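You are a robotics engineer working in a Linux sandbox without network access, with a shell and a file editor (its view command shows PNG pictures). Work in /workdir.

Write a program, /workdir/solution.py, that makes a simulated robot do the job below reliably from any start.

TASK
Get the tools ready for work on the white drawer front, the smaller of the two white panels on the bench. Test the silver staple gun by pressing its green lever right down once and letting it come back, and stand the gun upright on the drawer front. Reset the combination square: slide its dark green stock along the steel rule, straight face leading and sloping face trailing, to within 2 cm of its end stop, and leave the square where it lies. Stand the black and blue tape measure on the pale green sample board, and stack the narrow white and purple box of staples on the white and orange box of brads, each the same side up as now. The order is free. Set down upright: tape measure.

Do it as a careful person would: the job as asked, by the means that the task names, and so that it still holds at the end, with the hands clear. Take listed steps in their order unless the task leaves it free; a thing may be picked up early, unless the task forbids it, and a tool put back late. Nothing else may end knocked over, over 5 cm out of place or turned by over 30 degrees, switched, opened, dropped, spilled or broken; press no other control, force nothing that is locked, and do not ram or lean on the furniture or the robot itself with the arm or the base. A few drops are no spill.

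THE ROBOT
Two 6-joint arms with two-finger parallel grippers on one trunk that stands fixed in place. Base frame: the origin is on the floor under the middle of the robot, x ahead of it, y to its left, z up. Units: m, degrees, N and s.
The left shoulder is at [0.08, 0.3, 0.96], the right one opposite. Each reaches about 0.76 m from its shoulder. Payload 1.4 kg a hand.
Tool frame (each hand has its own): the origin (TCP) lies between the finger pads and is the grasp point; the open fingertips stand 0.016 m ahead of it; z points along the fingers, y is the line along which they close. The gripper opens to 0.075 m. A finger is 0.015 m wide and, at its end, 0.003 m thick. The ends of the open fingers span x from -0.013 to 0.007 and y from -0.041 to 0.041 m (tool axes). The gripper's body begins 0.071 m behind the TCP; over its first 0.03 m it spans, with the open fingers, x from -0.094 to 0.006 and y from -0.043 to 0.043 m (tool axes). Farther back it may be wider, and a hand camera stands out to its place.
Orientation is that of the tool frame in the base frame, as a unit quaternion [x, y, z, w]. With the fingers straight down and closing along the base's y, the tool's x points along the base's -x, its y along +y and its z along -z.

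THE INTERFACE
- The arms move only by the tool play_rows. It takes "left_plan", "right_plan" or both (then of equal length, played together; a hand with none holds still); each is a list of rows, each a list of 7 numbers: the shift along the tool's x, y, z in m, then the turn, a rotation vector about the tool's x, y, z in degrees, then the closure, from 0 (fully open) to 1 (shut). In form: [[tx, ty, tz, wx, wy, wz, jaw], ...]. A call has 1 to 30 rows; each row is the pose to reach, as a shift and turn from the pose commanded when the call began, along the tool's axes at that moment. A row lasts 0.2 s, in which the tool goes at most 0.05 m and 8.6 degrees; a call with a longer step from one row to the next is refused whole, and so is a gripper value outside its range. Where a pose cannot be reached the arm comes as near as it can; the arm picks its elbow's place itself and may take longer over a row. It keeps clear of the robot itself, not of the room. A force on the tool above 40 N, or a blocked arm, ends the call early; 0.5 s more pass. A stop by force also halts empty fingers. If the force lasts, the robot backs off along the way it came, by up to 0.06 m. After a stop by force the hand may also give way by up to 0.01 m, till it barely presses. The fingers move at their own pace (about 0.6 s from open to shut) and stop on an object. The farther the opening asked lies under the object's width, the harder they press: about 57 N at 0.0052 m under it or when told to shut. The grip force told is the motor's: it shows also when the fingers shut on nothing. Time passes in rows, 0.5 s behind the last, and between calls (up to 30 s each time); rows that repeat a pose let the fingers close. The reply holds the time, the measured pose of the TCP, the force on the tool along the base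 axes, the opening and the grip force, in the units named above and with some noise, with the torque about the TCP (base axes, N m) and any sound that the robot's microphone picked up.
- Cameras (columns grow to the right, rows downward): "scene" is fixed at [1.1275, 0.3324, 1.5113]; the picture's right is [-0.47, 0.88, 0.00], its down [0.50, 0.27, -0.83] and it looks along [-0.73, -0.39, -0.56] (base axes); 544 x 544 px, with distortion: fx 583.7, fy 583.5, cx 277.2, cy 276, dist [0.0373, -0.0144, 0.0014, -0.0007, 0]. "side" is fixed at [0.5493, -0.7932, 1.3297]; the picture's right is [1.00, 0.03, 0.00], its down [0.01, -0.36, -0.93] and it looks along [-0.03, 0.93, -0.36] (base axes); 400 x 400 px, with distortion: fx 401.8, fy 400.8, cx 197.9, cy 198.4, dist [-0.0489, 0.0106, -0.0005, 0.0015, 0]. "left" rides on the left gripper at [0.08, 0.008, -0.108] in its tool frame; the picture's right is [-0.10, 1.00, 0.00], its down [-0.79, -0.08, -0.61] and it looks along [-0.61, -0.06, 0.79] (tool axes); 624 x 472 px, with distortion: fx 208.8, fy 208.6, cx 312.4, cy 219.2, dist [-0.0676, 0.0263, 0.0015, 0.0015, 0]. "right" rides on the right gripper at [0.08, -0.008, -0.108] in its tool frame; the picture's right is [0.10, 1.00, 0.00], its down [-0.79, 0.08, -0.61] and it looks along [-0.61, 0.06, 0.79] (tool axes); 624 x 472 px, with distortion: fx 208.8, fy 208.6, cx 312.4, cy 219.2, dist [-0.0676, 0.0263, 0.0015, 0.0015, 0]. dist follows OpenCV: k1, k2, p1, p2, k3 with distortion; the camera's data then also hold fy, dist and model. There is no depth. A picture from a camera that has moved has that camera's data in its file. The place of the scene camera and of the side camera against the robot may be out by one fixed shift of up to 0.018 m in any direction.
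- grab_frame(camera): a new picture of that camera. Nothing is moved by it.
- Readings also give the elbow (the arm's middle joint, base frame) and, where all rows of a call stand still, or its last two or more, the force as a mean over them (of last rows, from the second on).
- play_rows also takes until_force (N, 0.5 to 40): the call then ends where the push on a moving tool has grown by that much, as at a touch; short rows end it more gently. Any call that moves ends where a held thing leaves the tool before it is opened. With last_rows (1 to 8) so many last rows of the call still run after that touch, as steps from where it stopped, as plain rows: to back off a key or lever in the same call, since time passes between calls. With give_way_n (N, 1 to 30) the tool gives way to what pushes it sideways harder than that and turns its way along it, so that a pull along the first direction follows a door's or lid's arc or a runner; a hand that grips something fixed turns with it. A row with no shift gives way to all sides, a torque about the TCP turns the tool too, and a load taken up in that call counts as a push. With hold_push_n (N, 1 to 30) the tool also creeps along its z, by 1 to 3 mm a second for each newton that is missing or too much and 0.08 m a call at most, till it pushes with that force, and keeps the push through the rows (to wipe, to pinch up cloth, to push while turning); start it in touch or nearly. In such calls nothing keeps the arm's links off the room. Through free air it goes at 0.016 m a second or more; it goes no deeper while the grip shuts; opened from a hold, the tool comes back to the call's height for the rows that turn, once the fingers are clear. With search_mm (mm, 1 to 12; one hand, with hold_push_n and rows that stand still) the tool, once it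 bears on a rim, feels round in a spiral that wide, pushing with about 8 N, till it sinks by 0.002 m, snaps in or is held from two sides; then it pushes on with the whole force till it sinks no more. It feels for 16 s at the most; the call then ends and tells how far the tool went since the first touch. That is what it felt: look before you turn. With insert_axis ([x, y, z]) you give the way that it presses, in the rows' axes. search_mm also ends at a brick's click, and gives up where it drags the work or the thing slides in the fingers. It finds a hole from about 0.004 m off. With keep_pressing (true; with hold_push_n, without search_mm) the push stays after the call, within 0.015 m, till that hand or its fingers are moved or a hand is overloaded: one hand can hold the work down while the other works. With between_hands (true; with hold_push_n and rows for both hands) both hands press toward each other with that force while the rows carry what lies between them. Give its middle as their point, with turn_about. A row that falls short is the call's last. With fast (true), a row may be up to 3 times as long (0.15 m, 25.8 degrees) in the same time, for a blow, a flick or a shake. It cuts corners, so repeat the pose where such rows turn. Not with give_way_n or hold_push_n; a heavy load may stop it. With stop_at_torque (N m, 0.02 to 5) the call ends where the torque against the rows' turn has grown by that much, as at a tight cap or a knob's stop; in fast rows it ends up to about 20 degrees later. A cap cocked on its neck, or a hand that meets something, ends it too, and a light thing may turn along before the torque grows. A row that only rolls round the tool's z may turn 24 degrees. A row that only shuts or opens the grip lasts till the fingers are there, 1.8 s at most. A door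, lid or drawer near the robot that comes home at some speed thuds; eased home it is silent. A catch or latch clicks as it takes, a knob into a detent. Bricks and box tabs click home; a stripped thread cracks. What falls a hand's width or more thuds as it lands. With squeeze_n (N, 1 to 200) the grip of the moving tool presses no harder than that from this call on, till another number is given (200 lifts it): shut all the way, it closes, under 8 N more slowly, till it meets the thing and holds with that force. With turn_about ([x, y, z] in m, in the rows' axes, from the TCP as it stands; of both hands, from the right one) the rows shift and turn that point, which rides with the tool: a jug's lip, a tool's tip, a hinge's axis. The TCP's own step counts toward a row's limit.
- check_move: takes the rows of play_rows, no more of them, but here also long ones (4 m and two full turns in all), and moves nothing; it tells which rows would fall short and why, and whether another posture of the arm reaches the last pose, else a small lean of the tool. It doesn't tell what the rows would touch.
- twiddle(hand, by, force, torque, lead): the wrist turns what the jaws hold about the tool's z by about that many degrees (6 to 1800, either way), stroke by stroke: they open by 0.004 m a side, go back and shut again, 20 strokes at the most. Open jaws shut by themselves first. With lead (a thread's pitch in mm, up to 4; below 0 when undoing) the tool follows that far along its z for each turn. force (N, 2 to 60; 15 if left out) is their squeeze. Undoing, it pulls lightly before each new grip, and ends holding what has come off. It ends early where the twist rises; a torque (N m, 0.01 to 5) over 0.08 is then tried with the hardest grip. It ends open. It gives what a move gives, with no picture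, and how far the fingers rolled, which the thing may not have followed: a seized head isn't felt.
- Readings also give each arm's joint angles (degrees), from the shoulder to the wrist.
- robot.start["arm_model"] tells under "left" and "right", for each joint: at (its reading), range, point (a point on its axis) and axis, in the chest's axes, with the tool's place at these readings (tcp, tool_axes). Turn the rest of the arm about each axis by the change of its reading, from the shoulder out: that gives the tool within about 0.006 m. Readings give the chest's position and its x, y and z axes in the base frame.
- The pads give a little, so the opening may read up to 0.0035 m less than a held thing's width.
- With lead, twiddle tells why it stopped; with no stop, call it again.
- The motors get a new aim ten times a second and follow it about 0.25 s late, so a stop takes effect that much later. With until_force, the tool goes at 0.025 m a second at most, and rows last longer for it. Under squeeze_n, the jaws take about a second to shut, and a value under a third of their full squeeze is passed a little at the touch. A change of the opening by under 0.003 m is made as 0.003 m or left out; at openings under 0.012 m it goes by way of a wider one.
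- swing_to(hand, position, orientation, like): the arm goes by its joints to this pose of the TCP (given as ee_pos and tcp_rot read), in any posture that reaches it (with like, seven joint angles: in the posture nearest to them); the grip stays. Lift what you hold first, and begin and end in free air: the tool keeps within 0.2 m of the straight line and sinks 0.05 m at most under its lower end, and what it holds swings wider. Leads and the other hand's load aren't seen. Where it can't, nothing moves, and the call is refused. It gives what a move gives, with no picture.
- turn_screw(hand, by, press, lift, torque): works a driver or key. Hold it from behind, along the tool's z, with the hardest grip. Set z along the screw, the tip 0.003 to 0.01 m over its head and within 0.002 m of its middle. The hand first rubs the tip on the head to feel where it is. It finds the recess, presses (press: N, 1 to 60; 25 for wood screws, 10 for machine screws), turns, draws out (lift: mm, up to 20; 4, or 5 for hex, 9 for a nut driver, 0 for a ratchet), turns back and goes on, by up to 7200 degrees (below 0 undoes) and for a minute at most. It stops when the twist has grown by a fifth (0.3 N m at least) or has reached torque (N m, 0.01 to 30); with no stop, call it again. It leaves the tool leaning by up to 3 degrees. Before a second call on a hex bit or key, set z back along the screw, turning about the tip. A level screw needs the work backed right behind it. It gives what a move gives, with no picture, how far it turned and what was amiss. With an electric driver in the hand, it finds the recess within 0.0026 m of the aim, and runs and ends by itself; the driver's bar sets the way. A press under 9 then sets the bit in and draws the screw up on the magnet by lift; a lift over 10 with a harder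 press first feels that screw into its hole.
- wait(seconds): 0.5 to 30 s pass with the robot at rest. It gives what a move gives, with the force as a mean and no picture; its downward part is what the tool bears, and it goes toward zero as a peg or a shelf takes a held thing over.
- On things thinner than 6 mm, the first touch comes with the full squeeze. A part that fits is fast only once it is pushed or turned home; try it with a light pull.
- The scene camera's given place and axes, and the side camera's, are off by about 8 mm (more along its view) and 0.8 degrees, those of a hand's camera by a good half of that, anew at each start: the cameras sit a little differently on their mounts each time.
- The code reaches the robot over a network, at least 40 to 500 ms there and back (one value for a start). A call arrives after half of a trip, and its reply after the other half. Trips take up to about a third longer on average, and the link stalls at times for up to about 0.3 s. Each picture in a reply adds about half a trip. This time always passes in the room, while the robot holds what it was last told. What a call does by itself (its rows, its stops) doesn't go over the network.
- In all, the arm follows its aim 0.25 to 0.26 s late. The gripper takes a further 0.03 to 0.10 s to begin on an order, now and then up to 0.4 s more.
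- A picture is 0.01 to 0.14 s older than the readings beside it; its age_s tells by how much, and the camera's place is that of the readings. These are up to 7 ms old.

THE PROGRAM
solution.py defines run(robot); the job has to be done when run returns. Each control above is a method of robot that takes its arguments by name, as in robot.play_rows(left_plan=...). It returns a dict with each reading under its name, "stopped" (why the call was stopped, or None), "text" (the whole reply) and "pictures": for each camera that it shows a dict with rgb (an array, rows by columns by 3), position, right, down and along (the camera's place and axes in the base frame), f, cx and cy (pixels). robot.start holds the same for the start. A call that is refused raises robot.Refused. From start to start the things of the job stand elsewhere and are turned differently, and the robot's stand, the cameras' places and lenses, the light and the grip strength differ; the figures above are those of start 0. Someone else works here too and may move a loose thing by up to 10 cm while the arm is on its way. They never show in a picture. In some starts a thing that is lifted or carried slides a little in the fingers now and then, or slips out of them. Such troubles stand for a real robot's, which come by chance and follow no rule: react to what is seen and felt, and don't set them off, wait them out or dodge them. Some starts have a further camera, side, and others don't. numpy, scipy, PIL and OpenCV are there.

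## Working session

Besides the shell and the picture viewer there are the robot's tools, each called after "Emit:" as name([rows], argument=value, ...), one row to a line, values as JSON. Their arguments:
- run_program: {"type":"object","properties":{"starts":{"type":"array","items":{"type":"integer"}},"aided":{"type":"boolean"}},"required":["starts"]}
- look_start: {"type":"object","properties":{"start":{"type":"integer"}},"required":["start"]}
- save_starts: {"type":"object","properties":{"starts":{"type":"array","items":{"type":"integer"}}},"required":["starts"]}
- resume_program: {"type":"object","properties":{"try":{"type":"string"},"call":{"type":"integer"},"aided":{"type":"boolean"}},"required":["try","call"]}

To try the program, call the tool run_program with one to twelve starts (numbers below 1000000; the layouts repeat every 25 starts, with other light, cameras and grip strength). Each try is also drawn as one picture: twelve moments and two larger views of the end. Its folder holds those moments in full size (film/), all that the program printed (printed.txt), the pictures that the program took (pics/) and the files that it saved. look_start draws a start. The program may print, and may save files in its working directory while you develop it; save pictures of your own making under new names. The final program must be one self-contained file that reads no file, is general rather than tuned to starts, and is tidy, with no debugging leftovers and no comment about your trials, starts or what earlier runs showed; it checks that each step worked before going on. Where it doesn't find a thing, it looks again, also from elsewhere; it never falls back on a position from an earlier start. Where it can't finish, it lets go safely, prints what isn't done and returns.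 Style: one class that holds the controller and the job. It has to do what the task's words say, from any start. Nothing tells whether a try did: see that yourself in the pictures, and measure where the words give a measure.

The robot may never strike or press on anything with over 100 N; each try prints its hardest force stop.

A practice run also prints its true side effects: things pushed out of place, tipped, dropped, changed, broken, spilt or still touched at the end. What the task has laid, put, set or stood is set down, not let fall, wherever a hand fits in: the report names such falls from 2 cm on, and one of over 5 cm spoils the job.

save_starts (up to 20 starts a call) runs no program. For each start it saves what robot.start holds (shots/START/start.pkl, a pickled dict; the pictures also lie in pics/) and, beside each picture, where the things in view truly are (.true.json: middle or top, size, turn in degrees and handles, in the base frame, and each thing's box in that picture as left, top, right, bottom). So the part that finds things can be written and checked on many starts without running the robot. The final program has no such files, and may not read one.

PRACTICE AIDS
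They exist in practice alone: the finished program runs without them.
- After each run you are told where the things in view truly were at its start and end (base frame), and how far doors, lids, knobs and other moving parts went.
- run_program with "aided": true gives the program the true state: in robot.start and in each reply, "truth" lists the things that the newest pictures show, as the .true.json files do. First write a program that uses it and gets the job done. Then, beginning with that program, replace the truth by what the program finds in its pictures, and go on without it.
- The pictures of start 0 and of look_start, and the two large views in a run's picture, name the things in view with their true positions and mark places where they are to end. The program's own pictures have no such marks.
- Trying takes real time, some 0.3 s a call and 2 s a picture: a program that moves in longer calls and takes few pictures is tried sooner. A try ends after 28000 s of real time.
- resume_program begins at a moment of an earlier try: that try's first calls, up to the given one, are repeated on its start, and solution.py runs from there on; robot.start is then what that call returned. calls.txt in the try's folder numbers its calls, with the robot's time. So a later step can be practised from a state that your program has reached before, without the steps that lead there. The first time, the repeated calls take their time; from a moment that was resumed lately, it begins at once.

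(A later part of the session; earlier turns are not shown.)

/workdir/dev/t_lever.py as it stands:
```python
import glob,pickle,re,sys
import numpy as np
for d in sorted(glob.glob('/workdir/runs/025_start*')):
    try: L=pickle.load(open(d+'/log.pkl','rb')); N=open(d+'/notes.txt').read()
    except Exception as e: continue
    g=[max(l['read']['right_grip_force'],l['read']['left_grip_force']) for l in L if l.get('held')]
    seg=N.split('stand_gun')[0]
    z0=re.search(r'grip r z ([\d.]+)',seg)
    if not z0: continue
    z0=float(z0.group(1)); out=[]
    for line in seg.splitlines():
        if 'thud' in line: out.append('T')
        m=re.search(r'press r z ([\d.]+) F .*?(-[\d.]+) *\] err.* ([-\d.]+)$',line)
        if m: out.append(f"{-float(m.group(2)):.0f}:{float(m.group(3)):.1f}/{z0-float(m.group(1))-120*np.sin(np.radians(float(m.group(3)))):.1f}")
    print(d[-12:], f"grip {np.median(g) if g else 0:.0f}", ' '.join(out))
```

Emit:
run_program(starts=[121,122,123,124,125,127,131,134,139,140,141,143], aided=true)

```text
start 121: the program ran to its end; ended at 434 s after 216 calls; force stops 0; side effects: none; picture: runs/029_start121/film.png
truly, at the start (base frame, m): staple gun lever middle [0.53, -0.125, 0.985], turned to -0.0 degrees (shut 0.0, open 18.0); staple gun middle [0.53, -0.1, 0.942], turned -90.0 degrees; drawer front middle [0.7, 0.05, 0.889], turned -90.0 degrees; tape measure middle [0.421, -0.011, 0.913], turned 97.0 degrees; painted sample board middle [0.53, -0.135, 0.886], turned -90.0 degrees; square stock middle [0.559, 0.141, 0.888], slid to 0.08 (shut 0.0, open 0.18); staple box middle [0.443, 0.094, 0.892], turned -24.0 degrees; brad box middle [0.43, -0.16, 0.895], turned -90.0 degrees; combination square middle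 [0.52, 0.13, 0.881], turned -90.0 degrees; lamp lead connector middle [0.675, -0.295, 0.884], turned -90.0 degrees; lamp lead middle [0.68, -0.355, 0.883]; lamp lead splice middle [0.68, -0.43, 0.883], turned -90.0 degrees; cross-head screwdriver middle [0.52, -0.695, 0.895], turned -90.0 degrees; lamp lead middle [0.68, -0.505, 0.883]
truly, at the end (base frame, m): staple gun lever middle [0.701, -0.027, 0.984], turned to -0.0 degrees (shut 0.0, open 18.0); staple gun middle [0.701, -0.002, 0.941], turned -90.0 degrees; drawer front middle [0.7, 0.05, 0.889], turned -90.0 degrees; tape measure middle [0.529, -0.133, 0.925], turned 90.0 degrees; painted sample board middle [0.53, -0.134, 0.886], turned -90.0 degrees; square stock middle [0.559, 0.214, 0.888], slid to 0.007 (shut 0.0, open 0.18); staple box middle [0.43, -0.161, 0.922], turned -60.0 degrees; brad box middle [0.43, -0.16, 0.895], turned -90.0 degrees; combination square middle [0.52, 0.131, 0.881], turned -90.0 degrees; lamp lead connector middle [0.675, -0.295, 0.884], turned -90.0 degrees; lamp lead middle [0.68, -0.355, 0.883]; impact driver direction switch middle [0.744, -0.336, 1.122], turned to -24.0 degrees (shut -24.0, open 24.0); lamp lead splice middle [0.68, -0.43, 0.883], turned -90.0 degrees
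truly, parts that move: staple gun lever turns from 0 (shut) to 18 (open) degrees: -0 at the start, -0 to 18 on the way, -0 at the end; square stock slides from 0 (shut) to 180 (open) mm: 80 at the start, 7 to 80 on the way, 7 at the end; impact driver direction switch turns from -24 (shut) to 24 (open) degrees: -24 at the start, -24 to -24 on the way, -24 at the end; impact driver trigger slides from 0 (shut) to 8 (open) mm: -0 at the start, -0 to -0 on the way, -0 at the end; impact driver battery left release key turns from 0 (shut) to 8 (open) degrees: -0 at the start, -0 to -0 on the way, -0 at the end; third hinge screw slides from 0 (shut) to 12 (open) mm: 0 at the start, 0 to 0 on the way, 0 at the end; first hinge screw slides from 0 (shut) to 12 (open) mm: 0 at the start, 0 to 0 on the way, 0 at the end; cordless drill battery right release key turns from 0 (shut) to 8 (open) degrees: -0 at the start, -0 to -0 on the way, -0 at the end
The tools are ready.

start 122: the program ran to its end; ended at 356 s after 212 calls; force stops 0; side effects: none; picture: runs/029_start122/film.png
truly, at the start (base frame, m): staple gun lever middle [0.53, -0.125, 0.985], turned to -0.0 degrees (shut 0.0, open 18.0); staple gun middle [0.53, -0.1, 0.942], turned -90.0 degrees; drawer front middle [0.715, 0.013, 0.889], turned -86.0 degrees; tape measure middle [0.43, -0.04, 0.913], turned -90.0 degrees; painted sample board middle [0.53, -0.135, 0.886], turned -90.0 degrees; square stock middle [0.559, 0.141, 0.888], slid to 0.08 (shut 0.0, open 0.18); staple box middle [0.444, 0.141, 0.892], turned 60.0 degrees; brad box middle [0.43, -0.16, 0.895], turned -90.0 degrees; combination square middle [0.52, 0.13, 0.881], turned -90.0 degrees; lamp lead connector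 middle [0.675, -0.295, 0.884], turned -90.0 degrees; lamp lead middle [0.68, -0.355, 0.883]; lamp lead splice middle [0.68, -0.43, 0.883], turned -90.0 degrees; cross-head screwdriver middle [0.52, -0.695, 0.895], turned -90.0 degrees; lamp lead middle [0.68, -0.505, 0.883]
truly, at the end (base frame, m): staple gun lever middle [0.717, -0.056, 0.984], turned to -0.0 degrees (shut 0.0, open 18.0); staple gun middle [0.715, -0.031, 0.941], turned -86.0 degrees; drawer front middle [0.715, 0.013, 0.889], turned -86.0 degrees; tape measure middle [0.532, -0.131, 0.925], turned -121.0 degrees; painted sample board middle [0.53, -0.134, 0.886], turned -90.0 degrees; square stock middle [0.56, 0.218, 0.888], slid to 0.0034 (shut 0.0, open 0.18); staple box middle [0.43, -0.16, 0.922], turned 89.0 degrees; brad box middle [0.43, -0.16, 0.895], turned -90.0 degrees; combination square middle [0.521, 0.131, 0.881], turned -90.0 degrees; lamp lead connector middle [0.675, -0.295, 0.884], turned -90.0 degrees; impact driver direction switch middle [0.744, -0.336, 1.122], turned to -24.0 degrees (shut -24.0, open 24.0); lamp lead middle [0.68, -0.355, 0.883]; lamp lead splice middle [0.68, -0.43, 0.883], turned -90.0 degrees
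truly, parts that move: staple gun lever turns from 0 (shut) to 18 (open) degrees: -0 at the start, -0 to 18 on the way, -0 at the end; square stock slides from 0 (shut) to 180 (open) mm: 80 at the start, 3.3 to 80 on the way, 3.4 at the end; impact driver direction switch turns from -24 (shut) to 24 (open) degrees: -24 at the start, -24 to -24 on the way, -24 at the end; impact driver trigger slides from 0 (shut) to 8 (open) mm: -0 at the start, -0 to -0 on the way, -0 at the end; impact driver battery left release key turns from 0 (shut) to 8 (open) degrees: -0 at the start, -0 to -0 on the way, -0 at the end; fourth hinge screw slides from 0 (shut) to 12 (open) mm: 12 at the start, 12 to 12 on the way, 12 at the end; third hinge screw slides from 0 (shut) to 12 (open) mm: 0 at the start, 0 to 0 on the way, 0 at the end; cordless drill battery right release key turns from 0 (shut) to 8 (open) degrees: -0 at the start, -0 to -0 on the way, -0 at the end
The tools are ready.

start 123: the program ran to its end; ended at 393 s after 223 calls; force stops 0; side effects: none; picture: runs/029_start123/film.png
truly, at the start (base frame, m): staple gun lever middle [0.53, -0.175, 0.985], turned to -0.0 degrees (shut 0.0, open 18.0); staple gun middle [0.53, -0.15, 0.942], turned -90.0 degrees; drawer front middle [0.698, -0.012, 0.889], turned 89.0 degrees; tape measure middle [0.43, -0.09, 0.913], turned -90.0 degrees; painted sample board middle [0.53, -0.185, 0.886], turned -90.0 degrees; square stock middle [0.559, 0.091, 0.888], slid to 0.08 (shut 0.0, open 0.18); staple box middle [0.469, 0.029, 0.892], turned -93.0 degrees; brad box middle [0.43, -0.21, 0.895], turned -90.0 degrees; combination square middle [0.52, 0.08, 0.881], turned -90.0 degrees; lamp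 lead connector middle [0.675, -0.345, 0.884], turned -90.0 degrees; lamp lead middle [0.68, -0.405, 0.883]; lamp lead splice middle [0.68, -0.48, 0.883], turned -90.0 degrees
truly, at the end (base frame, m): staple gun lever middle [0.696, -0.086, 0.984], turned to -0.0 degrees (shut 0.0, open 18.0); staple gun middle [0.697, -0.061, 0.941], turned -92.0 degrees; drawer front middle [0.698, -0.012, 0.889], turned 89.0 degrees; tape measure middle [0.529, -0.183, 0.925], turned -106.0 degrees; painted sample board middle [0.53, -0.184, 0.886], turned -90.0 degrees; square stock middle [0.56, 0.171, 0.888], slid to 0.0 (shut 0.0, open 0.18); staple box middle [0.43, -0.211, 0.922], turned -90.0 degrees; brad box middle [0.43, -0.21, 0.895], turned -90.0 degrees; combination square middle [0.521, 0.081, 0.881], turned -90.0 degrees; lamp lead connector middle [0.675, -0.345, 0.884], turned -90.0 degrees; impact driver direction switch middle [0.744, -0.386, 1.122], turned to -24.0 degrees (shut -24.0, open 24.0); lamp lead middle [0.68, -0.405, 0.883]
truly, parts that move: staple gun lever turns from 0 (shut) to 18 (open) degrees: -0 at the start, -0 to 18 on the way, -0 at the end; square stock slides from 0 (shut) to 180 (open) mm: 80 at the start, -0 to 80 on the way, 0 at the end; impact driver direction switch turns from -24 (shut) to 24 (open) degrees: -24 at the start, -24 to -24 on the way, -24 at the end; impact driver trigger slides from 0 (shut) to 8 (open) mm: -0 at the start, -0 to -0 on the way, -0 at the end; impact driver battery left release key turns from 0 (shut) to 8 (open) degrees: -0 at the start, -0 to -0 on the way, -0 at the end; third hinge screw slides from 0 (shut) to 12 (open) mm: 0 at the start, 0 to 0 on the way, 0 at the end; cordless drill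 battery right release key turns from 0 (shut) to 8 (open) degrees: -0 at the start, -0 to -0 on the way, -0 at the end
The tools are ready.

start 124: the program ran to its end; ended at 369 s after 221 calls; force stops 0; side effects: none; picture: runs/029_start124/film.png
truly, at the start (base frame, m): staple gun lever middle [0.53, -0.225, 0.985], turned to -0.0 degrees (shut 0.0, open 18.0); staple gun middle [0.53, -0.2, 0.942], turned -90.0 degrees; drawer front middle [0.7, -0.05, 0.889], turned -90.0 degrees; tape measure middle [0.429, -0.131, 0.913], turned -101.0 degrees; painted sample board middle [0.53, -0.235, 0.886], turned -90.0 degrees; square stock middle [0.559, 0.041, 0.888], slid to 0.08 (shut 0.0, open 0.18); staple box middle [0.454, -0.001, 0.892], turned -133.0 degrees; brad box middle [0.43, -0.26, 0.895], turned -90.0 degrees; combination square middle [0.52, 0.03, 0.881], turned -90.0 degrees; lamp lead connector middle [0.675, -0.395, 0.884], turned -90.0 degrees; lamp lead middle [0.68, -0.455, 0.883]; lamp lead splice middle [0.68, -0.53, 0.883], turned -90.0 degrees
truly, at the end (base frame, m): staple gun lever middle [0.696, -0.145, 0.984], turned to -0.0 degrees (shut 0.0, open 18.0); staple gun middle [0.697, -0.12, 0.941], turned -91.0 degrees; drawer front middle [0.7, -0.05, 0.889], turned -90.0 degrees; tape measure middle [0.53, -0.232, 0.925], turned -121.0 degrees; painted sample board middle [0.53, -0.234, 0.886], turned -90.0 degrees; square stock middle [0.559, 0.112, 0.888], slid to 0.0098 (shut 0.0, open 0.18); staple box middle [0.429, -0.257, 0.922], turned -91.0 degrees; brad box middle [0.43, -0.26, 0.895], turned -90.0 degrees; combination square middle [0.52, 0.031, 0.881], turned -90.0 degrees; lamp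 lead connector middle [0.675, -0.395, 0.884], turned -90.0 degrees; impact driver direction switch middle [0.744, -0.436, 1.122], turned to -24.0 degrees (shut -24.0, open 24.0)
truly, parts that move: staple gun lever turns from 0 (shut) to 18 (open) degrees: -0 at the start, -0 to 18 on the way, -0 at the end; square stock slides from 0 (shut) to 180 (open) mm: 80 at the start, 9.8 to 80.1 on the way, 9.8 at the end; impact driver direction switch turns from -24 (shut) to 24 (open) degrees: -24 at the start, -24 to -24 on the way, -24 at the end; impact driver trigger slides from 0 (shut) to 8 (open) mm: -0 at the start, -0 to -0 on the way, -0 at the end; impact driver battery left release key turns from 0 (shut) to 8 (open) degrees: -0 at the start, -0 to -0 on the way, -0 at the end; impact driver chuck turns from 0 (shut) to 360 (open) degrees: 0 at the start, 0 to 0 on the way, 0 at the end; third hinge screw slides from 0 (shut) to 12 (open) mm: 0 at the start, 0 to 0 on the way, 0 at the end; cordless drill battery right release key turns from 0 (shut) to 8 (open) degrees: -0 at the start, -0 to -0 on the way, -0 at the end
The tools are ready.

start 125: the program ran to its end; ended at 357 s after 216 calls; force stops 0; side effects: none; picture: runs/029_start125/film.png
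truly, at the start (base frame, m): staple gun lever middle [0.53, -0.125, 0.985], turned to -0.0 degrees (shut 0.0, open 18.0); staple gun middle [0.53, -0.1, 0.942], turned -90.0 degrees; drawer front middle [0.719, 0.062, 0.889], turned -86.0 degrees; tape measure middle [0.43, -0.04, 0.913], turned -90.0 degrees; painted sample board middle [0.53, -0.135, 0.886], turned -90.0 degrees; square stock middle [0.559, 0.141, 0.888], slid to 0.08 (shut 0.0, open 0.18); staple box middle [0.458, 0.066, 0.892], turned -98.0 degrees; brad box middle [0.43, -0.16, 0.895], turned -90.0 degrees; combination square middle [0.52, 0.13, 0.881], turned -90.0 degrees; lamp lead connector middle [0.675, -0.295, 0.884], turned -90.0 degrees; lamp lead middle [0.68, -0.355, 0.883]; lamp lead splice middle [0.68, -0.43, 0.883], turned -90.0 degrees; cross-head screwdriver middle [0.52, -0.695, 0.895], turned -90.0 degrees; lamp lead middle [0.68, -0.505, 0.883]
truly, at the end (base frame, m): staple gun lever middle [0.724, -0.011, 0.984], turned to -0.0 degrees (shut 0.0, open 18.0); staple gun middle [0.722, 0.014, 0.941], turned -86.0 degrees; drawer front middle [0.719, 0.062, 0.889], turned -86.0 degrees; tape measure middle [0.528, -0.133, 0.925], turned -120.0 degrees; painted sample board middle [0.53, -0.134, 0.886], turned -90.0 degrees; square stock middle [0.559, 0.218, 0.888], slid to 0.0039 (shut 0.0, open 0.18); staple box middle [0.428, -0.162, 0.922], turned -90.0 degrees; brad box middle [0.43, -0.16, 0.895], turned -90.0 degrees; combination square middle [0.52, 0.131, 0.881], turned -90.0 degrees; lamp lead connector middle [0.675, -0.295, 0.884], turned -90.0 degrees; impact driver direction switch middle [0.744, -0.336, 1.122], turned to -24.0 degrees (shut -24.0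, open 24.0); lamp lead middle [0.68, -0.355, 0.883]; lamp lead splice middle [0.68, -0.43, 0.883], turned -90.0 degrees
truly, parts that move: staple gun lever turns from 0 (shut) to 18 (open) degrees: -0 at the start, -0 to 18 on the way, -0 at the end; square stock slides from 0 (shut) to 180 (open) mm: 80 at the start, 3.9 to 80 on the way, 3.9 at the end; impact driver direction switch turns from -24 (shut) to 24 (open) degrees: -24 at the start, -24 to -24 on the way, -24 at the end; impact driver battery left release key turns from 0 (shut) to 8 (open) degrees: -0 at the start, -0 to -0 on the way, -0 at the end; impact driver trigger slides from 0 (shut) to 8 (open) mm: -0 at the start, -0 to -0 on the way, -0 at the end; third hinge screw slides from 0 (shut) to 12 (open) mm: 0 at the start, 0 to 0 on the way, 0 at the end; fourth hinge screw slides from 0 (shut) to 12 (open) mm: 12 at the start, 12 to 12 on the way, 12 at the end; cordless drill battery right release key turns from 0 (shut) to 8 (open) degrees: -0 at the start, -0 to -0 on the way, -0 at the end
The tools are ready.

start 127: the program ran to its end; ended at 372 s after 220 calls; force stops 0; side effects: none; picture: runs/029_start127/film.png
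truly, at the start (base frame, m): staple gun lever middle [0.53, -0.175, 0.985], turned to -0.0 degrees (shut 0.0, open 18.0); staple gun middle [0.53, -0.15, 0.942], turned -90.0 degrees; drawer front middle [0.7, 0.0, 0.889], turned -90.0 degrees; tape measure middle [0.43, -0.09, 0.913], turned -90.0 degrees; painted sample board middle [0.53, -0.185, 0.886], turned -90.0 degrees; square stock middle [0.559, 0.091, 0.888], slid to 0.08 (shut 0.0, open 0.18); staple box middle [0.448, 0.014, 0.892], turned 119.0 degrees; brad box middle [0.43, -0.21, 0.895], turned -90.0 degrees; combination square middle [0.52, 0.08, 0.881], turned -90.0 degrees; lamp lead connector middle [0.675, -0.345, 0.884], turned -90.0 degrees; lamp lead middle [0.68, -0.405, 0.883]
truly, at the end (base frame, m): staple gun lever middle [0.698, -0.094, 0.984], turned to -0.0 degrees (shut 0.0, open 18.0); staple gun middle [0.698, -0.069, 0.941], turned -91.0 degrees; drawer front middle [0.7, 0.0, 0.889], turned -90.0 degrees; tape measure middle [0.529, -0.184, 0.925], turned -121.0 degrees; painted sample board middle [0.53, -0.184, 0.886], turned -90.0 degrees; square stock middle [0.561, 0.171, 0.888], slid to 0.0 (shut 0.0, open 0.18); staple box middle [0.431, -0.21, 0.922], turned 90.0 degrees; brad box middle [0.43, -0.21, 0.895], turned -90.0 degrees; combination square middle [0.521, 0.081, 0.881], turned -90.0 degrees; lamp lead connector middle [0.675, -0.345, 0.884], turned -90.0 degrees; lamp lead middle [0.68, -0.405, 0.883]
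truly, parts that move: staple gun lever turns from 0 (shut) to 18 (open) degrees: -0 at the start, -0 to 18 on the way, -0 at the end; square stock slides from 0 (shut) to 180 (open) mm: 80 at the start, -0 to 80 on the way, 0 at the end; impact driver direction switch turns from -24 (shut) to 24 (open) degrees: -24 at the start, -24 to -24 on the way, -24 at the end; impact driver trigger slides from 0 (shut) to 8 (open) mm: -0 at the start, -0 to -0 on the way, -0 at the end; impact driver battery left release key turns from 0 (shut) to 8 (open) degrees: -0 at the start, -0 to -0 on the way, -0 at the end; third hinge screw slides from 0 (shut) to 12 (open) mm: 0 at the start, 0 to 0 on the way, 0 at the end; impact driver chuck turns from 0 (shut) to 360 (open) degrees: 0 at the start, 0 to 0 on the way, 0 at the end; fourth hinge screw slides from 0 (shut) to 12 (open) mm: 12 at the start, 12 to 12 on the way, 12 at the end
The tools are ready.

start 131: the program ran to its end; ended at 362 s after 211 calls; force stops 0; side effects: none; picture: runs/029_start131/film.png
truly, at the start (base frame, m): staple gun lever middle [0.53, -0.175, 0.985], turned to -0.0 degrees (shut 0.0, open 18.0); staple gun middle [0.53, -0.15, 0.942], turned -90.0 degrees; drawer front middle [0.7, 0.0, 0.889], turned -90.0 degrees; tape measure middle [0.417, -0.084, 0.913], turned -84.0 degrees; painted sample board middle [0.53, -0.185, 0.886], turned -90.0 degrees; square stock middle [0.559, 0.091, 0.888], slid to 0.08 (shut 0.0, open 0.18); staple box middle [0.444, 0.044, 0.892], turned 95.0 degrees; brad box middle [0.43, -0.21, 0.895], turned -90.0 degrees; combination square middle [0.52, 0.08, 0.881], turned -90.0 degrees; lamp lead connector middle [0.675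, -0.345, 0.884], turned -90.0 degrees; lamp lead middle [0.68, -0.405, 0.883]; lamp lead splice middle [0.68, -0.48, 0.883], turned -90.0 degrees
truly, at the end (base frame, m): staple gun lever middle [0.698, -0.093, 0.984], turned to -0.0 degrees (shut 0.0, open 18.0); staple gun middle [0.698, -0.068, 0.941], turned -91.0 degrees; drawer front middle [0.7, 0.0, 0.889], turned -90.0 degrees; tape measure middle [0.528, -0.183, 0.925], turned -105.0 degrees; painted sample board middle [0.53, -0.184, 0.886], turned -90.0 degrees; square stock middle [0.56, 0.167, 0.888], slid to 0.0048 (shut 0.0, open 0.18); staple box middle [0.43, -0.206, 0.922], turned 89.0 degrees; brad box middle [0.43, -0.21, 0.895], turned -90.0 degrees; combination square middle [0.52, 0.081, 0.881], turned -90.0 degrees; lamp lead connector middle [0.675, -0.345, 0.884], turned -90.0 degrees; impact driver direction switch middle [0.744, -0.386, 1.122], turned to -24.0 degrees (shut -24.0, open 24.0); lamp lead middle [0.68, -0.405, 0.883]
truly, parts that move: staple gun lever turns from 0 (shut) to 18 (open) degrees: -0 at the start, -0 to 18 on the way, -0 at the end; square stock slides from 0 (shut) to 180 (open) mm: 80 at the start, 4.8 to 80 on the way, 4.8 at the end; impact driver direction switch turns from -24 (shut) to 24 (open) degrees: -24 at the start, -24 to -24 on the way, -24 at the end; impact driver trigger slides from 0 (shut) to 8 (open) mm: -0 at the start, -0 to -0 on the way, -0 at the end; impact driver battery left release key turns from 0 (shut) to 8 (open) degrees: -0 at the start, -0 to -0 on the way, -0 at the end; impact driver chuck turns from 0 (shut) to 360 (open) degrees: 0 at the start, 0 to 0 on the way, 0 at the end; cordless drill battery right release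 key turns from 0 (shut) to 8 (open) degrees: -0 at the start, -0 to -0 on the way, -0 at the end
The tools are ready.

start 134: the program ran to its end; ended at 517 s after 241 calls; force stops 0; side effects: none; picture: runs/029_start134/film.png
truly, at the start (base frame, m): staple gun lever middle [0.53, -0.125, 0.985], turned to -0.0 degrees (shut 0.0, open 18.0); staple gun middle [0.53, -0.1, 0.942], turned -90.0 degrees; drawer front middle [0.716, -0.018, 0.889], turned 92.0 degrees; tape measure middle [0.415, -0.06, 0.913], turned 89.0 degrees; painted sample board middle [0.53, -0.135, 0.886], turned -90.0 degrees; square stock middle [0.559, 0.141, 0.888], slid to 0.08 (shut 0.0, open 0.18); staple box middle [0.483, 0.123, 0.892], turned 86.0 degrees; brad box middle [0.43, -0.16, 0.895], turned -90.0 degrees; combination square middle [0.52, 0.13, 0.881], turned -90.0 degrees; lamp lead connector middle [0.675, -0.295, 0.884], turned -90.0 degrees; lamp lead middle [0.68, -0.355, 0.883]; lamp lead splice middle [0.68, -0.43, 0.883], turned -90.0 degrees; cross-head screwdriver middle [0.52, -0.695, 0.895], turned -90.0 degrees; lamp lead middle [0.68, -0.505, 0.883]
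truly, at the end (base frame, m): staple gun lever middle [0.717, -0.089, 0.984], turned to -0.0 degrees (shut 0.0, open 18.0); staple gun middle [0.716, -0.064, 0.941], turned -88.0 degrees; drawer front middle [0.716, -0.018, 0.889], turned 92.0 degrees; tape measure middle [0.528, -0.138, 0.925], turned 60.0 degrees; painted sample board middle [0.53, -0.133, 0.886], turned -90.0 degrees; square stock middle [0.561, 0.22, 0.888], slid to 0.0018 (shut 0.0, open 0.18); staple box middle [0.43, -0.161, 0.922], turned 90.0 degrees; brad box middle [0.43, -0.16, 0.895], turned -90.0 degrees; combination square middle [0.52, 0.132, 0.881], turned -91.0 degrees; lamp lead connector middle [0.675, -0.295, 0.884], turned -90.0 degrees; impact driver direction switch middle [0.744, -0.336, 1.122], turned to -24.0 degrees (shut -24.0, open 24.0); lamp lead middle [0.68, -0.355, 0.883]; lamp lead splice middle [0.68, -0.43, 0.883], turned -90.0 degrees
truly, parts that move: staple gun lever turns from 0 (shut) to 18 (open) degrees: -0 at the start, -0 to 18 on the way, -0 at the end; square stock slides from 0 (shut) to 180 (open) mm: 80 at the start, 1.8 to 80 on the way, 1.8 at the end; impact driver direction switch turns from -24 (shut) to 24 (open) degrees: -24 at the start, -24 to -24 on the way, -24 at the end; impact driver trigger slides from 0 (shut) to 8 (open) mm: -0 at the start, -0 to -0 on the way, -0 at the end; impact driver battery left release key turns from 0 (shut) to 8 (open) degrees: -0 at the start, -0 to -0 on the way, -0 at the end; fourth hinge screw slides from 0 (shut) to 12 (open) mm: 12 at the start, 12 to 12 on the way, 12 at the end; third hinge screw slides from 0 (shut) to 12 (open) mm: 0 at the start, 0 to 0 on the way, 0 at the end; cordless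 drill battery right release key turns from 0 (shut) to 8 (open) degrees: -0 at the start, -0 to -0 on the way, -0 at the end
The tools are ready.

start 139: the program ran to its end; ended at 352 s after 214 calls; force stops 0; side effects: none; picture: runs/029_start139/film.png
truly, at the start (base frame, m): staple gun lever middle [0.53, -0.175, 0.985], turned to -0.0 degrees (shut 0.0, open 18.0); staple gun middle [0.53, -0.15, 0.942], turned -90.0 degrees; drawer front middle [0.717, -0.008, 0.889], turned -83.0 degrees; tape measure middle [0.423, -0.11, 0.913], turned 85.0 degrees; painted sample board middle [0.53, -0.185, 0.886], turned -90.0 degrees; square stock middle [0.559, 0.091, 0.888], slid to 0.08 (shut 0.0, open 0.18); staple box middle [0.442, 0.096, 0.892], turned -68.0 degrees; brad box middle [0.43, -0.21, 0.895], turned -90.0 degrees; combination square middle [0.52, 0.08, 0.881], turned -90.0 degrees; lamp lead connector middle [0.675, -0.345, 0.884], turned -90.0 degrees; lamp lead middle [0.68, -0.405, 0.883]; lamp lead splice middle [0.68, -0.48, 0.883], turned -90.0 degrees
truly, at the end (base frame, m): staple gun lever middle [0.723, -0.081, 0.984], turned to -0.0 degrees (shut 0.0, open 18.0); staple gun middle [0.72, -0.056, 0.941], turned -83.0 degrees; drawer front middle [0.718, -0.008, 0.889], turned -84.0 degrees; tape measure middle [0.528, -0.185, 0.925], turned 60.0 degrees; painted sample board middle [0.53, -0.183, 0.886], turned -90.0 degrees; square stock middle [0.56, 0.167, 0.888], slid to 0.0043 (shut 0.0, open 0.18); staple box middle [0.428, -0.21, 0.922], turned -105.0 degrees; brad box middle [0.43, -0.21, 0.895], turned -90.0 degrees; combination square middle [0.521, 0.081, 0.881], turned -90.0 degrees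; lamp lead connector middle [0.675, -0.345, 0.884], turned -90.0 degrees; impact driver direction switch middle [0.744, -0.386, 1.122], turned to -24.0 degrees (shut -24.0, open 24.0); lamp lead middle [0.68, -0.405, 0.883]
truly, parts that move: staple gun lever turns from 0 (shut) to 18 (open) degrees: -0 at the start, -0 to 18 on the way, -0 at the end; square stock slides from 0 (shut) to 180 (open) mm: 80 at the start, 4.3 to 80 on the way, 4.3 at the end; impact driver direction switch turns from -24 (shut) to 24 (open) degrees: -24 at the start, -24 to -24 on the way, -24 at the end; impact driver trigger slides from 0 (shut) to 8 (open) mm: -0 at the start, -0 to -0 on the way, -0 at the end; impact driver battery left release key turns from 0 (shut) to 8 (open) degrees: -0 at the start, -0 to -0 on the way, -0 at the end; fourth hinge screw slides from 0 (shut) to 12 (open) mm: 12 at the start, 12 to 12 on the way, 12 at the end; third hinge screw slides from 0 (shut) to 12 (open) mm: 0 at the start, 0 to 0 on the way, 0 at the end; cordless drill battery right release key turns from 0 (shut) to 8 (open) degrees: -0 at the start, -0 to -0 on the way, -0 at the end
The tools are ready.

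start 140: the program ran to its end; ended at 434 s after 224 calls; force stops 0; side effects: none; picture: runs/029_start140/film.png
truly, at the start (base frame, m): staple gun lever middle [0.53, -0.225, 0.985], turned to -0.0 degrees (shut 0.0, open 18.0); staple gun middle [0.53, -0.2, 0.942], turned -90.0 degrees; drawer front middle [0.695, -0.13, 0.889], turned 89.0 degrees; tape measure middle [0.43, -0.14, 0.913], turned -90.0 degrees; painted sample board middle [0.53, -0.235, 0.886], turned -90.0 degrees; square stock middle [0.559, 0.041, 0.888], slid to 0.08 (shut 0.0, open 0.18); staple box middle [0.446, 0.056, 0.892], turned 169.0 degrees; brad box middle [0.43, -0.26, 0.895], turned -90.0 degrees; combination square middle [0.52, 0.03, 0.881], turned -90.0 degrees; lamp lead connector middle [0.675, -0.395, 0.884], turned -90.0 degrees; lamp lead middle [0.68, -0.455, 0.883]; lamp lead splice middle [0.68, -0.53, 0.883], turned -90.0 degrees
truly, at the end (base frame, m): staple gun lever middle [0.692, -0.202, 0.984], turned to -0.0 degrees (shut 0.0, open 18.0); staple gun middle [0.692, -0.177, 0.941], turned -90.0 degrees; drawer front middle [0.695, -0.13, 0.889], turned 89.0 degrees; tape measure middle [0.528, -0.237, 0.925], turned -105.0 degrees; painted sample board middle [0.53, -0.234, 0.886], turned -90.0 degrees; square stock middle [0.559, 0.114, 0.888], slid to 0.0072 (shut 0.0, open 0.18); staple box middle [0.432, -0.264, 0.922], turned 90.0 degrees; brad box middle [0.43, -0.26, 0.895], turned -90.0 degrees; combination square middle [0.52, 0.031, 0.881], turned -90.0 degrees; lamp lead connector middle [0.675, -0.395, 0.884], turned -90.0 degrees; impact driver direction switch middle [0.744, -0.436, 1.122], turned to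 -24.0 degrees (shut -24.0, open 24.0); lamp lead middle [0.68, -0.455, 0.883]
truly, parts that move: staple gun lever turns from 0 (shut) to 18 (open) degrees: -0 at the start, -0 to 18 on the way, -0 at the end; square stock slides from 0 (shut) to 180 (open) mm: 80 at the start, 7.2 to 80 on the way, 7.2 at the end; impact driver direction switch turns from -24 (shut) to 24 (open) degrees: -24 at the start, -24 to -24 on the way, -24 at the end; impact driver trigger slides from 0 (shut) to 8 (open) mm: -0 at the start, -0 to -0 on the way, -0 at the end; impact driver battery left release key turns from 0 (shut) to 8 (open) degrees: -0 at the start, -0 to -0 on the way, -0 at the end; impact driver chuck turns from 0 (shut) to 360 (open) degrees: 0 at the start, 0 to 0 on the way, 0 at the end; hinge adjusting screw slides from 0 (shut) to 4 (open) mm: 0 at the start, 0 to 0 on the way, 0 at the end; cordless drill battery right release key turns from 0 (shut) to 8 (open) degrees: -0 at the start, -0 to -0 on the way, -0 at the end
The tools are ready.

start 141: the program ran to its end; ended at 353 s after 214 calls; force stops 0; side effects: none; picture: runs/029_start141/film.png
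truly, at the start (base frame, m): staple gun lever middle [0.53, -0.175, 0.985], turned to -0.0 degrees (shut 0.0, open 18.0); staple gun middle [0.53, -0.15, 0.942], turned -90.0 degrees; drawer front middle [0.7, 0.0, 0.889], turned -90.0 degrees; tape measure middle [0.43, -0.09, 0.913], turned -90.0 degrees; painted sample board middle [0.53, -0.185, 0.886], turned -90.0 degrees; square stock middle [0.559, 0.091, 0.888], slid to 0.08 (shut 0.0, open 0.18); staple box middle [0.477, 0.063, 0.892], turned 101.0 degrees; brad box middle [0.43, -0.21, 0.895], turned -90.0 degrees; combination square middle [0.52, 0.08, 0.881], turned -90.0 degrees; lamp lead connector middle [0.675, -0.345, 0.884], turned -90.0 degrees; lamp lead middle [0.68, -0.405, 0.883]; lamp lead splice middle [0.68, -0.48, 0.883], turned -90.0 degrees
truly, at the end (base frame, m): staple gun lever middle [0.698, -0.095, 0.984], turned to -0.0 degrees (shut 0.0, open 18.0); staple gun middle [0.698, -0.07, 0.941], turned -91.0 degrees; drawer front middle [0.7, 0.0, 0.889], turned -90.0 degrees; tape measure middle [0.531, -0.184, 0.925], turned -105.0 degrees; painted sample board middle [0.53, -0.184, 0.886], turned -90.0 degrees; square stock middle [0.56, 0.172, 0.888], slid to 0.0 (shut 0.0, open 0.18); staple box middle [0.428, -0.206, 0.922], turned 90.0 degrees; brad box middle [0.43, -0.21, 0.895], turned -90.0 degrees; combination square middle [0.521, 0.081, 0.881], turned -90.0 degrees; lamp lead connector middle [0.675, -0.345, 0.884], turned -90.0 degrees; impact driver direction switch middle [0.744, -0.386, 1.122], turned to -24.0 degrees (shut -24.0, open 24.0); lamp lead middle [0.68, -0.405, 0.883]
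truly, parts that move: staple gun lever turns from 0 (shut) to 18 (open) degrees: -0 at the start, -0 to 17.9 on the way, -0 at the end; square stock slides from 0 (shut) to 180 (open) mm: 80 at the start, -0 to 80 on the way, 0 at the end; impact driver direction switch turns from -24 (shut) to 24 (open) degrees: -24 at the start, -24 to -24 on the way, -24 at the end; impact driver trigger slides from 0 (shut) to 8 (open) mm: -0 at the start, -0 to -0 on the way, -0 at the end; impact driver battery left release key turns from 0 (shut) to 8 (open) degrees: -0 at the start, -0 to -0 on the way, -0 at the end; fourth hinge screw slides from 0 (shut) to 12 (open) mm: 12 at the start, 12 to 12 on the way, 12 at the end; third hinge screw slides from 0 (shut) to 12 (open) mm: 0 at the start, 0 to 0 on the way, 0 at the end; cordless drill battery right release key turns from 0 (shut) to 8 (open) degrees: -0 at the start, -0 to -0 on the way, -0 at the end
The tools are ready.

start 143: the program ran to its end; ended at 393 s after 225 calls; force stops 0; side effects: none; picture: runs/029_start143/film.png
truly, at the start (base frame, m): staple gun lever middle [0.53, -0.175, 0.985], turned to -0.0 degrees (shut 0.0, open 18.0); staple gun middle [0.53, -0.15, 0.942], turned -90.0 degrees; drawer front middle [0.7, 0.0, 0.889], turned -90.0 degrees; tape measure middle [0.421, 0.045, 0.913], turned 81.0 degrees; painted sample board middle [0.53, -0.185, 0.886], turned -90.0 degrees; square stock middle [0.559, 0.091, 0.888], slid to 0.08 (shut 0.0, open 0.18); staple box middle [0.476, 0.076, 0.892], turned -91.0 degrees; brad box middle [0.43, -0.21, 0.895], turned -90.0 degrees; combination square middle [0.52, 0.08, 0.881], turned -90.0 degrees; lamp lead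 connector middle [0.675, -0.345, 0.884], turned -90.0 degrees; lamp lead middle [0.68, -0.405, 0.883]; lamp lead splice middle [0.68, -0.48, 0.883], turned -90.0 degrees
truly, at the end (base frame, m): staple gun lever middle [0.7, -0.076, 0.984], turned to -0.0 degrees (shut 0.0, open 18.0); staple gun middle [0.7, -0.051, 0.941], turned -90.0 degrees; drawer front middle [0.7, 0.0, 0.889], turned -90.0 degrees; tape measure middle [0.53, -0.186, 0.925], turned 75.0 degrees; painted sample board middle [0.53, -0.184, 0.886], turned -90.0 degrees; square stock middle [0.56, 0.172, 0.888], slid to 0.0 (shut 0.0, open 0.18); staple box middle [0.429, -0.215, 0.922], turned -90.0 degrees; brad box middle [0.43, -0.21, 0.895], turned -90.0 degrees; combination square middle [0.521, 0.081, 0.881], turned -90.0 degrees; lamp lead connector middle [0.675, -0.345, 0.884], turned -90.0 degrees; impact driver direction switch middle [0.744, -0.386, 1.122], turned to -24.0 degrees (shut -24.0, open 24.0); lamp lead middle [0.68, -0.405, 0.883]
truly, parts that move: staple gun lever turns from 0 (shut) to 18 (open) degrees: -0 at the start, -0 to 18 on the way, -0 at the end; square stock slides from 0 (shut) to 180 (open) mm: 80 at the start, 0 to 80 on the way, 0 at the end; impact driver direction switch turns from -24 (shut) to 24 (open) degrees: -24 at the start, -24 to -24 on the way, -24 at the end; impact driver battery left release key turns from 0 (shut) to 8 (open) degrees: -0 at the start, -0 to -0 on the way, -0 at the end; impact driver trigger slides from 0 (shut) to 8 (open) mm: -0 at the start, -0 to -0 on the way, -0 at the end; fourth hinge screw slides from 0 (shut) to 12 (open) mm: 12 at the start, 12 to 12 on the way, 12 at the end; third hinge screw slides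 from 0 (shut) to 12 (open) mm: 0 at the start, 0 to 0 on the way, 0 at the end; cordless drill battery right release key turns from 0 (shut) to 8 (open) degrees: -0 at the start, -0 to -0 on the way, -0 at the end
The tools are ready.
```

```bash
cd /workdir; cp -r src backup/src_029; for d in runs/029_*; do echo "$d gun_tests $(grep -c ' test_gun$' $d/notes.txt) surveys $(grep -c 'survey#' $d/notes.txt)"; grep -h "TEXT\|FAILED\|JUMP\|SLID\|HALT\|search" $d/notes.txt | grep -v "heard: thud" | cut -c1-200; done; sed -i 's/025_/029_/' dev/t_lever.py; cd dev; python3 t_lever.py | cut -c1-200
```

```text
runs/029_start121 gun_tests 1 surveys 6
runs/029_start122 gun_tests 1 surveys 6
 163.9 SLID [ 8.1 -0.1 20.2]
runs/029_start123 gun_tests 1 surveys 6
runs/029_start124 gun_tests 1 surveys 6
runs/029_start125 gun_tests 1 surveys 6
 283.0   search brads 0.67 False
 283.0   search brads 0.69 False
runs/029_start127 gun_tests 1 surveys 6
runs/029_start131 gun_tests 1 surveys 6
runs/029_start134 gun_tests 1 surveys 6
runs/029_start139 gun_tests 1 surveys 6
runs/029_start140 gun_tests 1 surveys 6
 347.8   search brads 0.50 True
runs/029_start141 gun_tests 1 surveys 6
 162.0 SLID [-2.  0.  5.]
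 353.2   search brads 0.69 False
 353.2   search brads 0.69 False
runs/029_start143 gun_tests 1 surveys 6
 310.2   search brads 0.66 False
029_start121 grip 52 22:13.2/6.0 23:14.6/6.7 24:15.6/7.2 25:16.6/7.5 T 26:17.5/8.0 27:18.0/10.2
029_start122 grip 57 22:13.2/4.7 23:14.3/5.9 24:15.2/6.2 25:16.5/6.3 T 26:17.2/7.6 27:18.0/11.3
029_start123 grip 52 22:13.6/5.6 23:15.2/6.2 24:16.2/6.5 25:17.0/6.7 T 26:17.6/7.3 27:18.0/11.1
029_start124 grip 55 22:13.5/6.0 23:15.1/6.9 24:16.8/7.8 T 25:18.0/8.8 26:18.0/12.9
029_start125 grip 57 22:13.7/6.1 23:15.2/6.4 24:16.0/6.8 25:17.0/7.3 T 26:17.8/8.0 27:18.0/11.4
029_start127 grip 59 22:13.5/5.5 23:15.0/6.1 24:16.2/6.1 25:17.1/6.7 26:18.0/7.7 27:18.0/11.0 28:18.0/12.1 29:18.0/12.4 30:18.0/12.5
029_start131 grip 51 22:13.8/3.8 23:14.7/5.3 24:15.4/5.5 25:16.4/6.0 T 26:17.4/6.4 27:18.0/10.5
029_start134 grip 52 22:13.6/5.3 23:15.0/5.6 24:16.0/5.8 25:16.7/7.7 T 26:17.8/10.0 27:18.0/11.7
029_start139 grip 60 22:14.1/5.3 23:15.2/6.0 24:16.2/6.1 25:17.4/6.7 26:18.0/8.8 27:18.0/11.3 28:18.0/11.9 29:18.0/12.3 30:18.0/12.3
029_start140 grip 55 22:13.1/5.0 23:14.5/7.0 24:16.5/7.4 T 25:18.0/8.7 26:18.0/12.1
029_start141 grip 60 22:14.2/4.5 23:15.4/5.2 24:16.6/5.7 T 25:17.6/5.9 26:17.9/10.4
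029_start143 grip 58 22:13.6/6.0 23:14.5/7.1 24:15.4/7.4 25:16.5/7.7 T 26:17.8/8.0 27:18.0/11.3
```

```bash
cd /workdir && grep -h "slipped\|SLID\|left the\|slid down\|leaves" runs/0[12]*/notes.txt runs/0*/printed.txt 2>/dev/null | cut -c1-160 | sort | uniq -c | sort -rn | head -20; grep -l "slipped\|SLID" runs/*/notes.txt runs/*/printed.txt | tr '\n' ' '; echo; cat dev/slips.py; grep -A14 "transfer tape" runs/029_start122/notes.txt | tail -9 | cut -c1-200
```

```text
      1 Trying to stand the tape on the sample board: the tape slid down in the fingers.
      1 Trying to stand the tape on the sample board: stopped in row 5 (right hand): the held thing left the tool; the commanded pose is now the measured one.
      1 Trying to reset the square: stopped in row 17 (left hand): the held thing left the tool; the commanded pose is now the measured one.
      1 Trying to reset the square: stopped in row 12 (left hand): the held thing left the tool; the commanded pose is now the measured one.
      1 TEXT 244.5 ['stopped in row 13 (right hand): the held thing left the tool; the commanded pose is now the measured one'] 
      1 FAILED stopped in row 13 (right hand): the held thing left the tool; the commanded pose is now the measured one
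      1 FAILED stack_boxes stopped in row 13 (right hand): the held thing left the tool; the commanded pose is now the measured one
      1  532.1 FAILED stopped in row 17 (left hand): the held thing left the tool; the commanded pose is now the measured one
      1  340.9 FAILED stopped in row 12 (left hand): the held thing left the tool; the commanded pose is now the measured one
      1  237.5 SLID [-6.7  0.  11.9]
      1  196.2 SLID [-11.   -0.2  41. ]
      1  196.2 FAILED the tape slid down in the fingers
      1  163.9 SLID [ 8.1 -0.1 20.2]
      1  162.6 FAILED stopped in row 5 (right hand): the held thing left the tool; the commanded pose is now the measured one
      1  162.0 SLID [-2.  0.  5.]
      1  160.9 HALT stopped in row 5 (right hand): the held thing left the tool; the commanded pose is now the measured one
      1  156.2 SLID [-10.3  -0.3  39. ]
runs/025_start102/notes.txt runs/025_start113/notes.txt runs/028_start113/notes.txt runs/029_start122/notes.txt runs/029_start141/notes.txt 
import re,glob,sys
for f in sorted(sum((glob.glob(f'/workdir/runs/{p}*/notes.txt') for p in sys.argv[1:]),[])):
    ref=None;stage='';out=[]
    for l in open(f):
        m=re.match(r'\s*([\d.]+) (test_gun|stand_gun|stand_tape|stack_boxes|reset_square)',l)
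        if m: stage=m[2];ref=None
        if 'JUMP' in l: out.append(stage[:9]+' '+re.sub(r'\s+',' ',l.split(' R ')[0]))
        m=re.match(r'\s*([\d.]+)\s+(grip|move) (\w) z ([\d.-]+) .* w ([\d.]+) \[([\d., -]+)\] ([\d.-]+) t(\d*)',l)
        if not m or stage not in('stand_tape','stack_boxes','stand_gun'): continue
        z=float(m[6].split(',')[2])*1000-880-float(m[4])
        if m[2]=='grip':
            if ref is not None and abs(z-ref)>8 and stage=='stand_gun': out.append(f'{stage} {m[1]} {z-ref:.0f}')
            ref=z if ref is None else None
        elif ref is not None and (abs(z-ref)>5 or int(m[8] or 0)>6):
            out.append(f'SLIP {stage} t={m[1]} dz {z-ref:.0f} tilt {m[8]} w {m[5]}');ref=z
    print(f.split('/')[-2],' | '.join(out[:6]))
 163.9   move r z 71.5 F [0.  0.  2.5] err [-0.2 -0.2 -2.5] defl [-0.1  0.5  0.9  0.2  0.   0.2] Fz -5.0 w 0.0316 [0.431, -0.04, 0.917] -90.0 t0 
 163.9 SLID [ 8.1 -0.1 20.2]
 163.9   look#27 board step [-0.5 -0.3 -0.6] [-0. -0.  0.] at [-88.5 -99.4  70.8] | sta 0.68 fro 1.00 sto 0.82 boa 1.00 rul 0.93 
 166.2   move r z 95.6 F [0.  0.  2.5] err [ 0.1 -0.5 -0.1] defl [ 0.2  0.3  0.6  0.4 -0.2 -0.2] Fz -1.3 w 0.0316 [0.464, -0.068, 0.942] -100.0 t0 
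 166.2   look#28 board step [-1.9 -0.8  0. ] [-0.   0.1  0.3] at [-59.7 -66.9  95.6] | fro 1.00 bra 1.00 boa 1.00 rul 0.97 gun 0.75 
 168.4   move r z 96.2 F [0.  0.  2.5] err [-1.1  0.5  0.5] defl [ 0.4 -0.1  1.3  0.1 -0.4 -0.1] Fz -5.1 w 0.0316 [0.497, -0.1, 0.943] -111.0 t1 
 168.4   look#29 board step [-0.   0.3  0.1] [0.  0.1 0.1] at [-28.5 -34.7  96.5] | sta 0.77 fro 1.00 bra 0.84 boa 0.98 gun 0.78 
 171.1   move r z 93.1 F [0.  0.  2.5] err [-0.2 -0.6 -2.6] defl [ 0.1  1.1 -0.3  1.1 -0.1 -0.3] Fz -5.7 w 0.0316 [0.531, -0.131, 0.939] -121.0 t0 
 171.1   look#30 board step [-0.5  0.3  0.1] [ 0.1 -0.  -0.1] at [ 2.1 -1.1 93.1] | sta 0.83 fro 0.98 bra 0.96 boa 1.00 rul 0.75 gun 0.70 
```

```bash
cd /workdir && grep -A22 "transfer tape" runs/025_start113/notes.txt | head -24 | cut -c1-220
```

```text
 140.0 transfer tape board right tilt -15 open 0.07 h 0.037 turn -16 lift 0.042
 146.8   look#24 tape step [ 0.9 -1.4 -2.5] [ 0.3 -0.4  0.3] at [16.5 -2.2 93.9] | fro 1.00 bra 0.95 tap 0.76 boa 1.00 rul 1.00 
 148.7   look#25 tape step [ 3.1  0.2 -0.4] [0.1 0.1 0.6] at [11.  -0.6 67.1] | fro 1.00 bra 0.77 tap 0.63 boa 0.93 rul 1.00 
 150.8   look#26 tape step [-0.4  0.   0.3] [-0.  -0.   0.5] at [-1.9 -0.  36.4] | bra 0.23 tap 0.63 boa 1.00 rul 1.00 {'brads'}
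 152.9   grip r z 35.9 F [0. 0. 0.] err [-0.1 -0.4 -0.9] defl [-0.2 -0.7 -0.3  0.1  0.1 -0.1] Fz 0.1 w 0.0317 [0.43, -0.14, 0.913] -90.0 t0 
 154.3   move r z 37.1 F [0.  0.  2.5] err [-0.5  1.  -2.8] defl [ 0.   1.4  1.  -0.2 -0.9  0.1] Fz -4.6 w 0.0317 [0.429, -0.139, 0.914] -91.0 t0 
 156.2   move r z 81.7 F [0.  0.  2.5] err [0.3 0.8 3.8] defl [ 0.1  0.8  0.8  0.  -1.1  0.2] Fz -2.9 w 0.0314 [0.43, -0.133, 0.915] -90.0 t0 
 156.2 SLID [-10.3  -0.3  39. ]
 156.2   look#27 board step [-0.2 -0.6 -0.5] [-0.1 -0.  -0. ] at [ -98.4 -101.    81.1] | fro 1.00 bra 0.65 boa 1.00 rul 1.00 {'brads'}
 158.9   move r z 116.8 F [0.  0.  2.5] err [ 1.1 -0.9 -1.4] defl [ 0.1  0.7  0.2  0.5 -1.3 -0.1] Fz -1.6 w 0.0314 [0.455, -0.158, 0.95] -93.0 t1 
 158.9   look#28 board step [-1.2 -0.7 -0.1] [0.  0.1 0.3] at [-73.8 -74.7 116.7] | fro 1.00 bra 0.95 boa 1.00 rul 1.00 
 160.9 HALT stopped in row 5 (right hand): the held thing left the tool; the commanded pose is now the measured one
 162.6   move r z 126.6 F [0. 0. 0.] err [-0.   0.2 -0. ] defl [ 0.  0. -0. -0. -0.  0.] Fz 0.3 w 0.0 [0.411, -0.17, 0.896] -99.0 t90 
 162.6 FAILED stopped in row 5 (right hand): the held thing left the tool; the commanded pose is now the measured one
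 187.5   search tape 0.50 False
 187.5   search tape 0.50 False
 187.5 survey#29 (0,) 4s sta 0.89 fro 1.00 sto 0.88 bra 0.94 boa 1.00 rul 0.93 gun 0.96 tap 0.01 {'tape'} gun [ 3.9 -3.2] boa [ 1.9 -0.5] fro [ 0.4 -0.2] rul [ 2.8 -0.4] tap [ 73.7 -13.5] sta [ 2.3 -0.6] bra [2.2 0.2] sl
 211.4   search tape 0.50 False
 211.4   search tape 0.50 False
 211.4 survey#35 (14,) 4s sta 0.91 fro 0.99 sto 0.87 bra 0.95 boa 1.00 rul 0.94 gun 0.89 tap 0.00 {'tape'} gun [ 3.8 -2. ] boa [ 2.  -0.7] fro [ 0.1 -0.8] rul [ 2.7 -0.7] tap [ 73.7 -13.5] sta [ 2.5 -0.7] bra [ 2.3 -0.5]
 232.5   search tape 0.50 False
 232.5   search tape 0.50 False
 232.5 survey#41 (-18,) 5s sta 0.86 fro 0.99 sto 0.90 bra 0.98 boa 1.00 rul 0.90 gun 0.97 tap 0.01 {'tape'} gun [ 3.2 -1.7] boa [ 2.  -0.8] fro [ 0.6 -0.5] rul [ 2.9 -0.8] tap [ 73.7 -13.5] sta [ 2.3 -0.4] bra [ 1.8 -0.3
```

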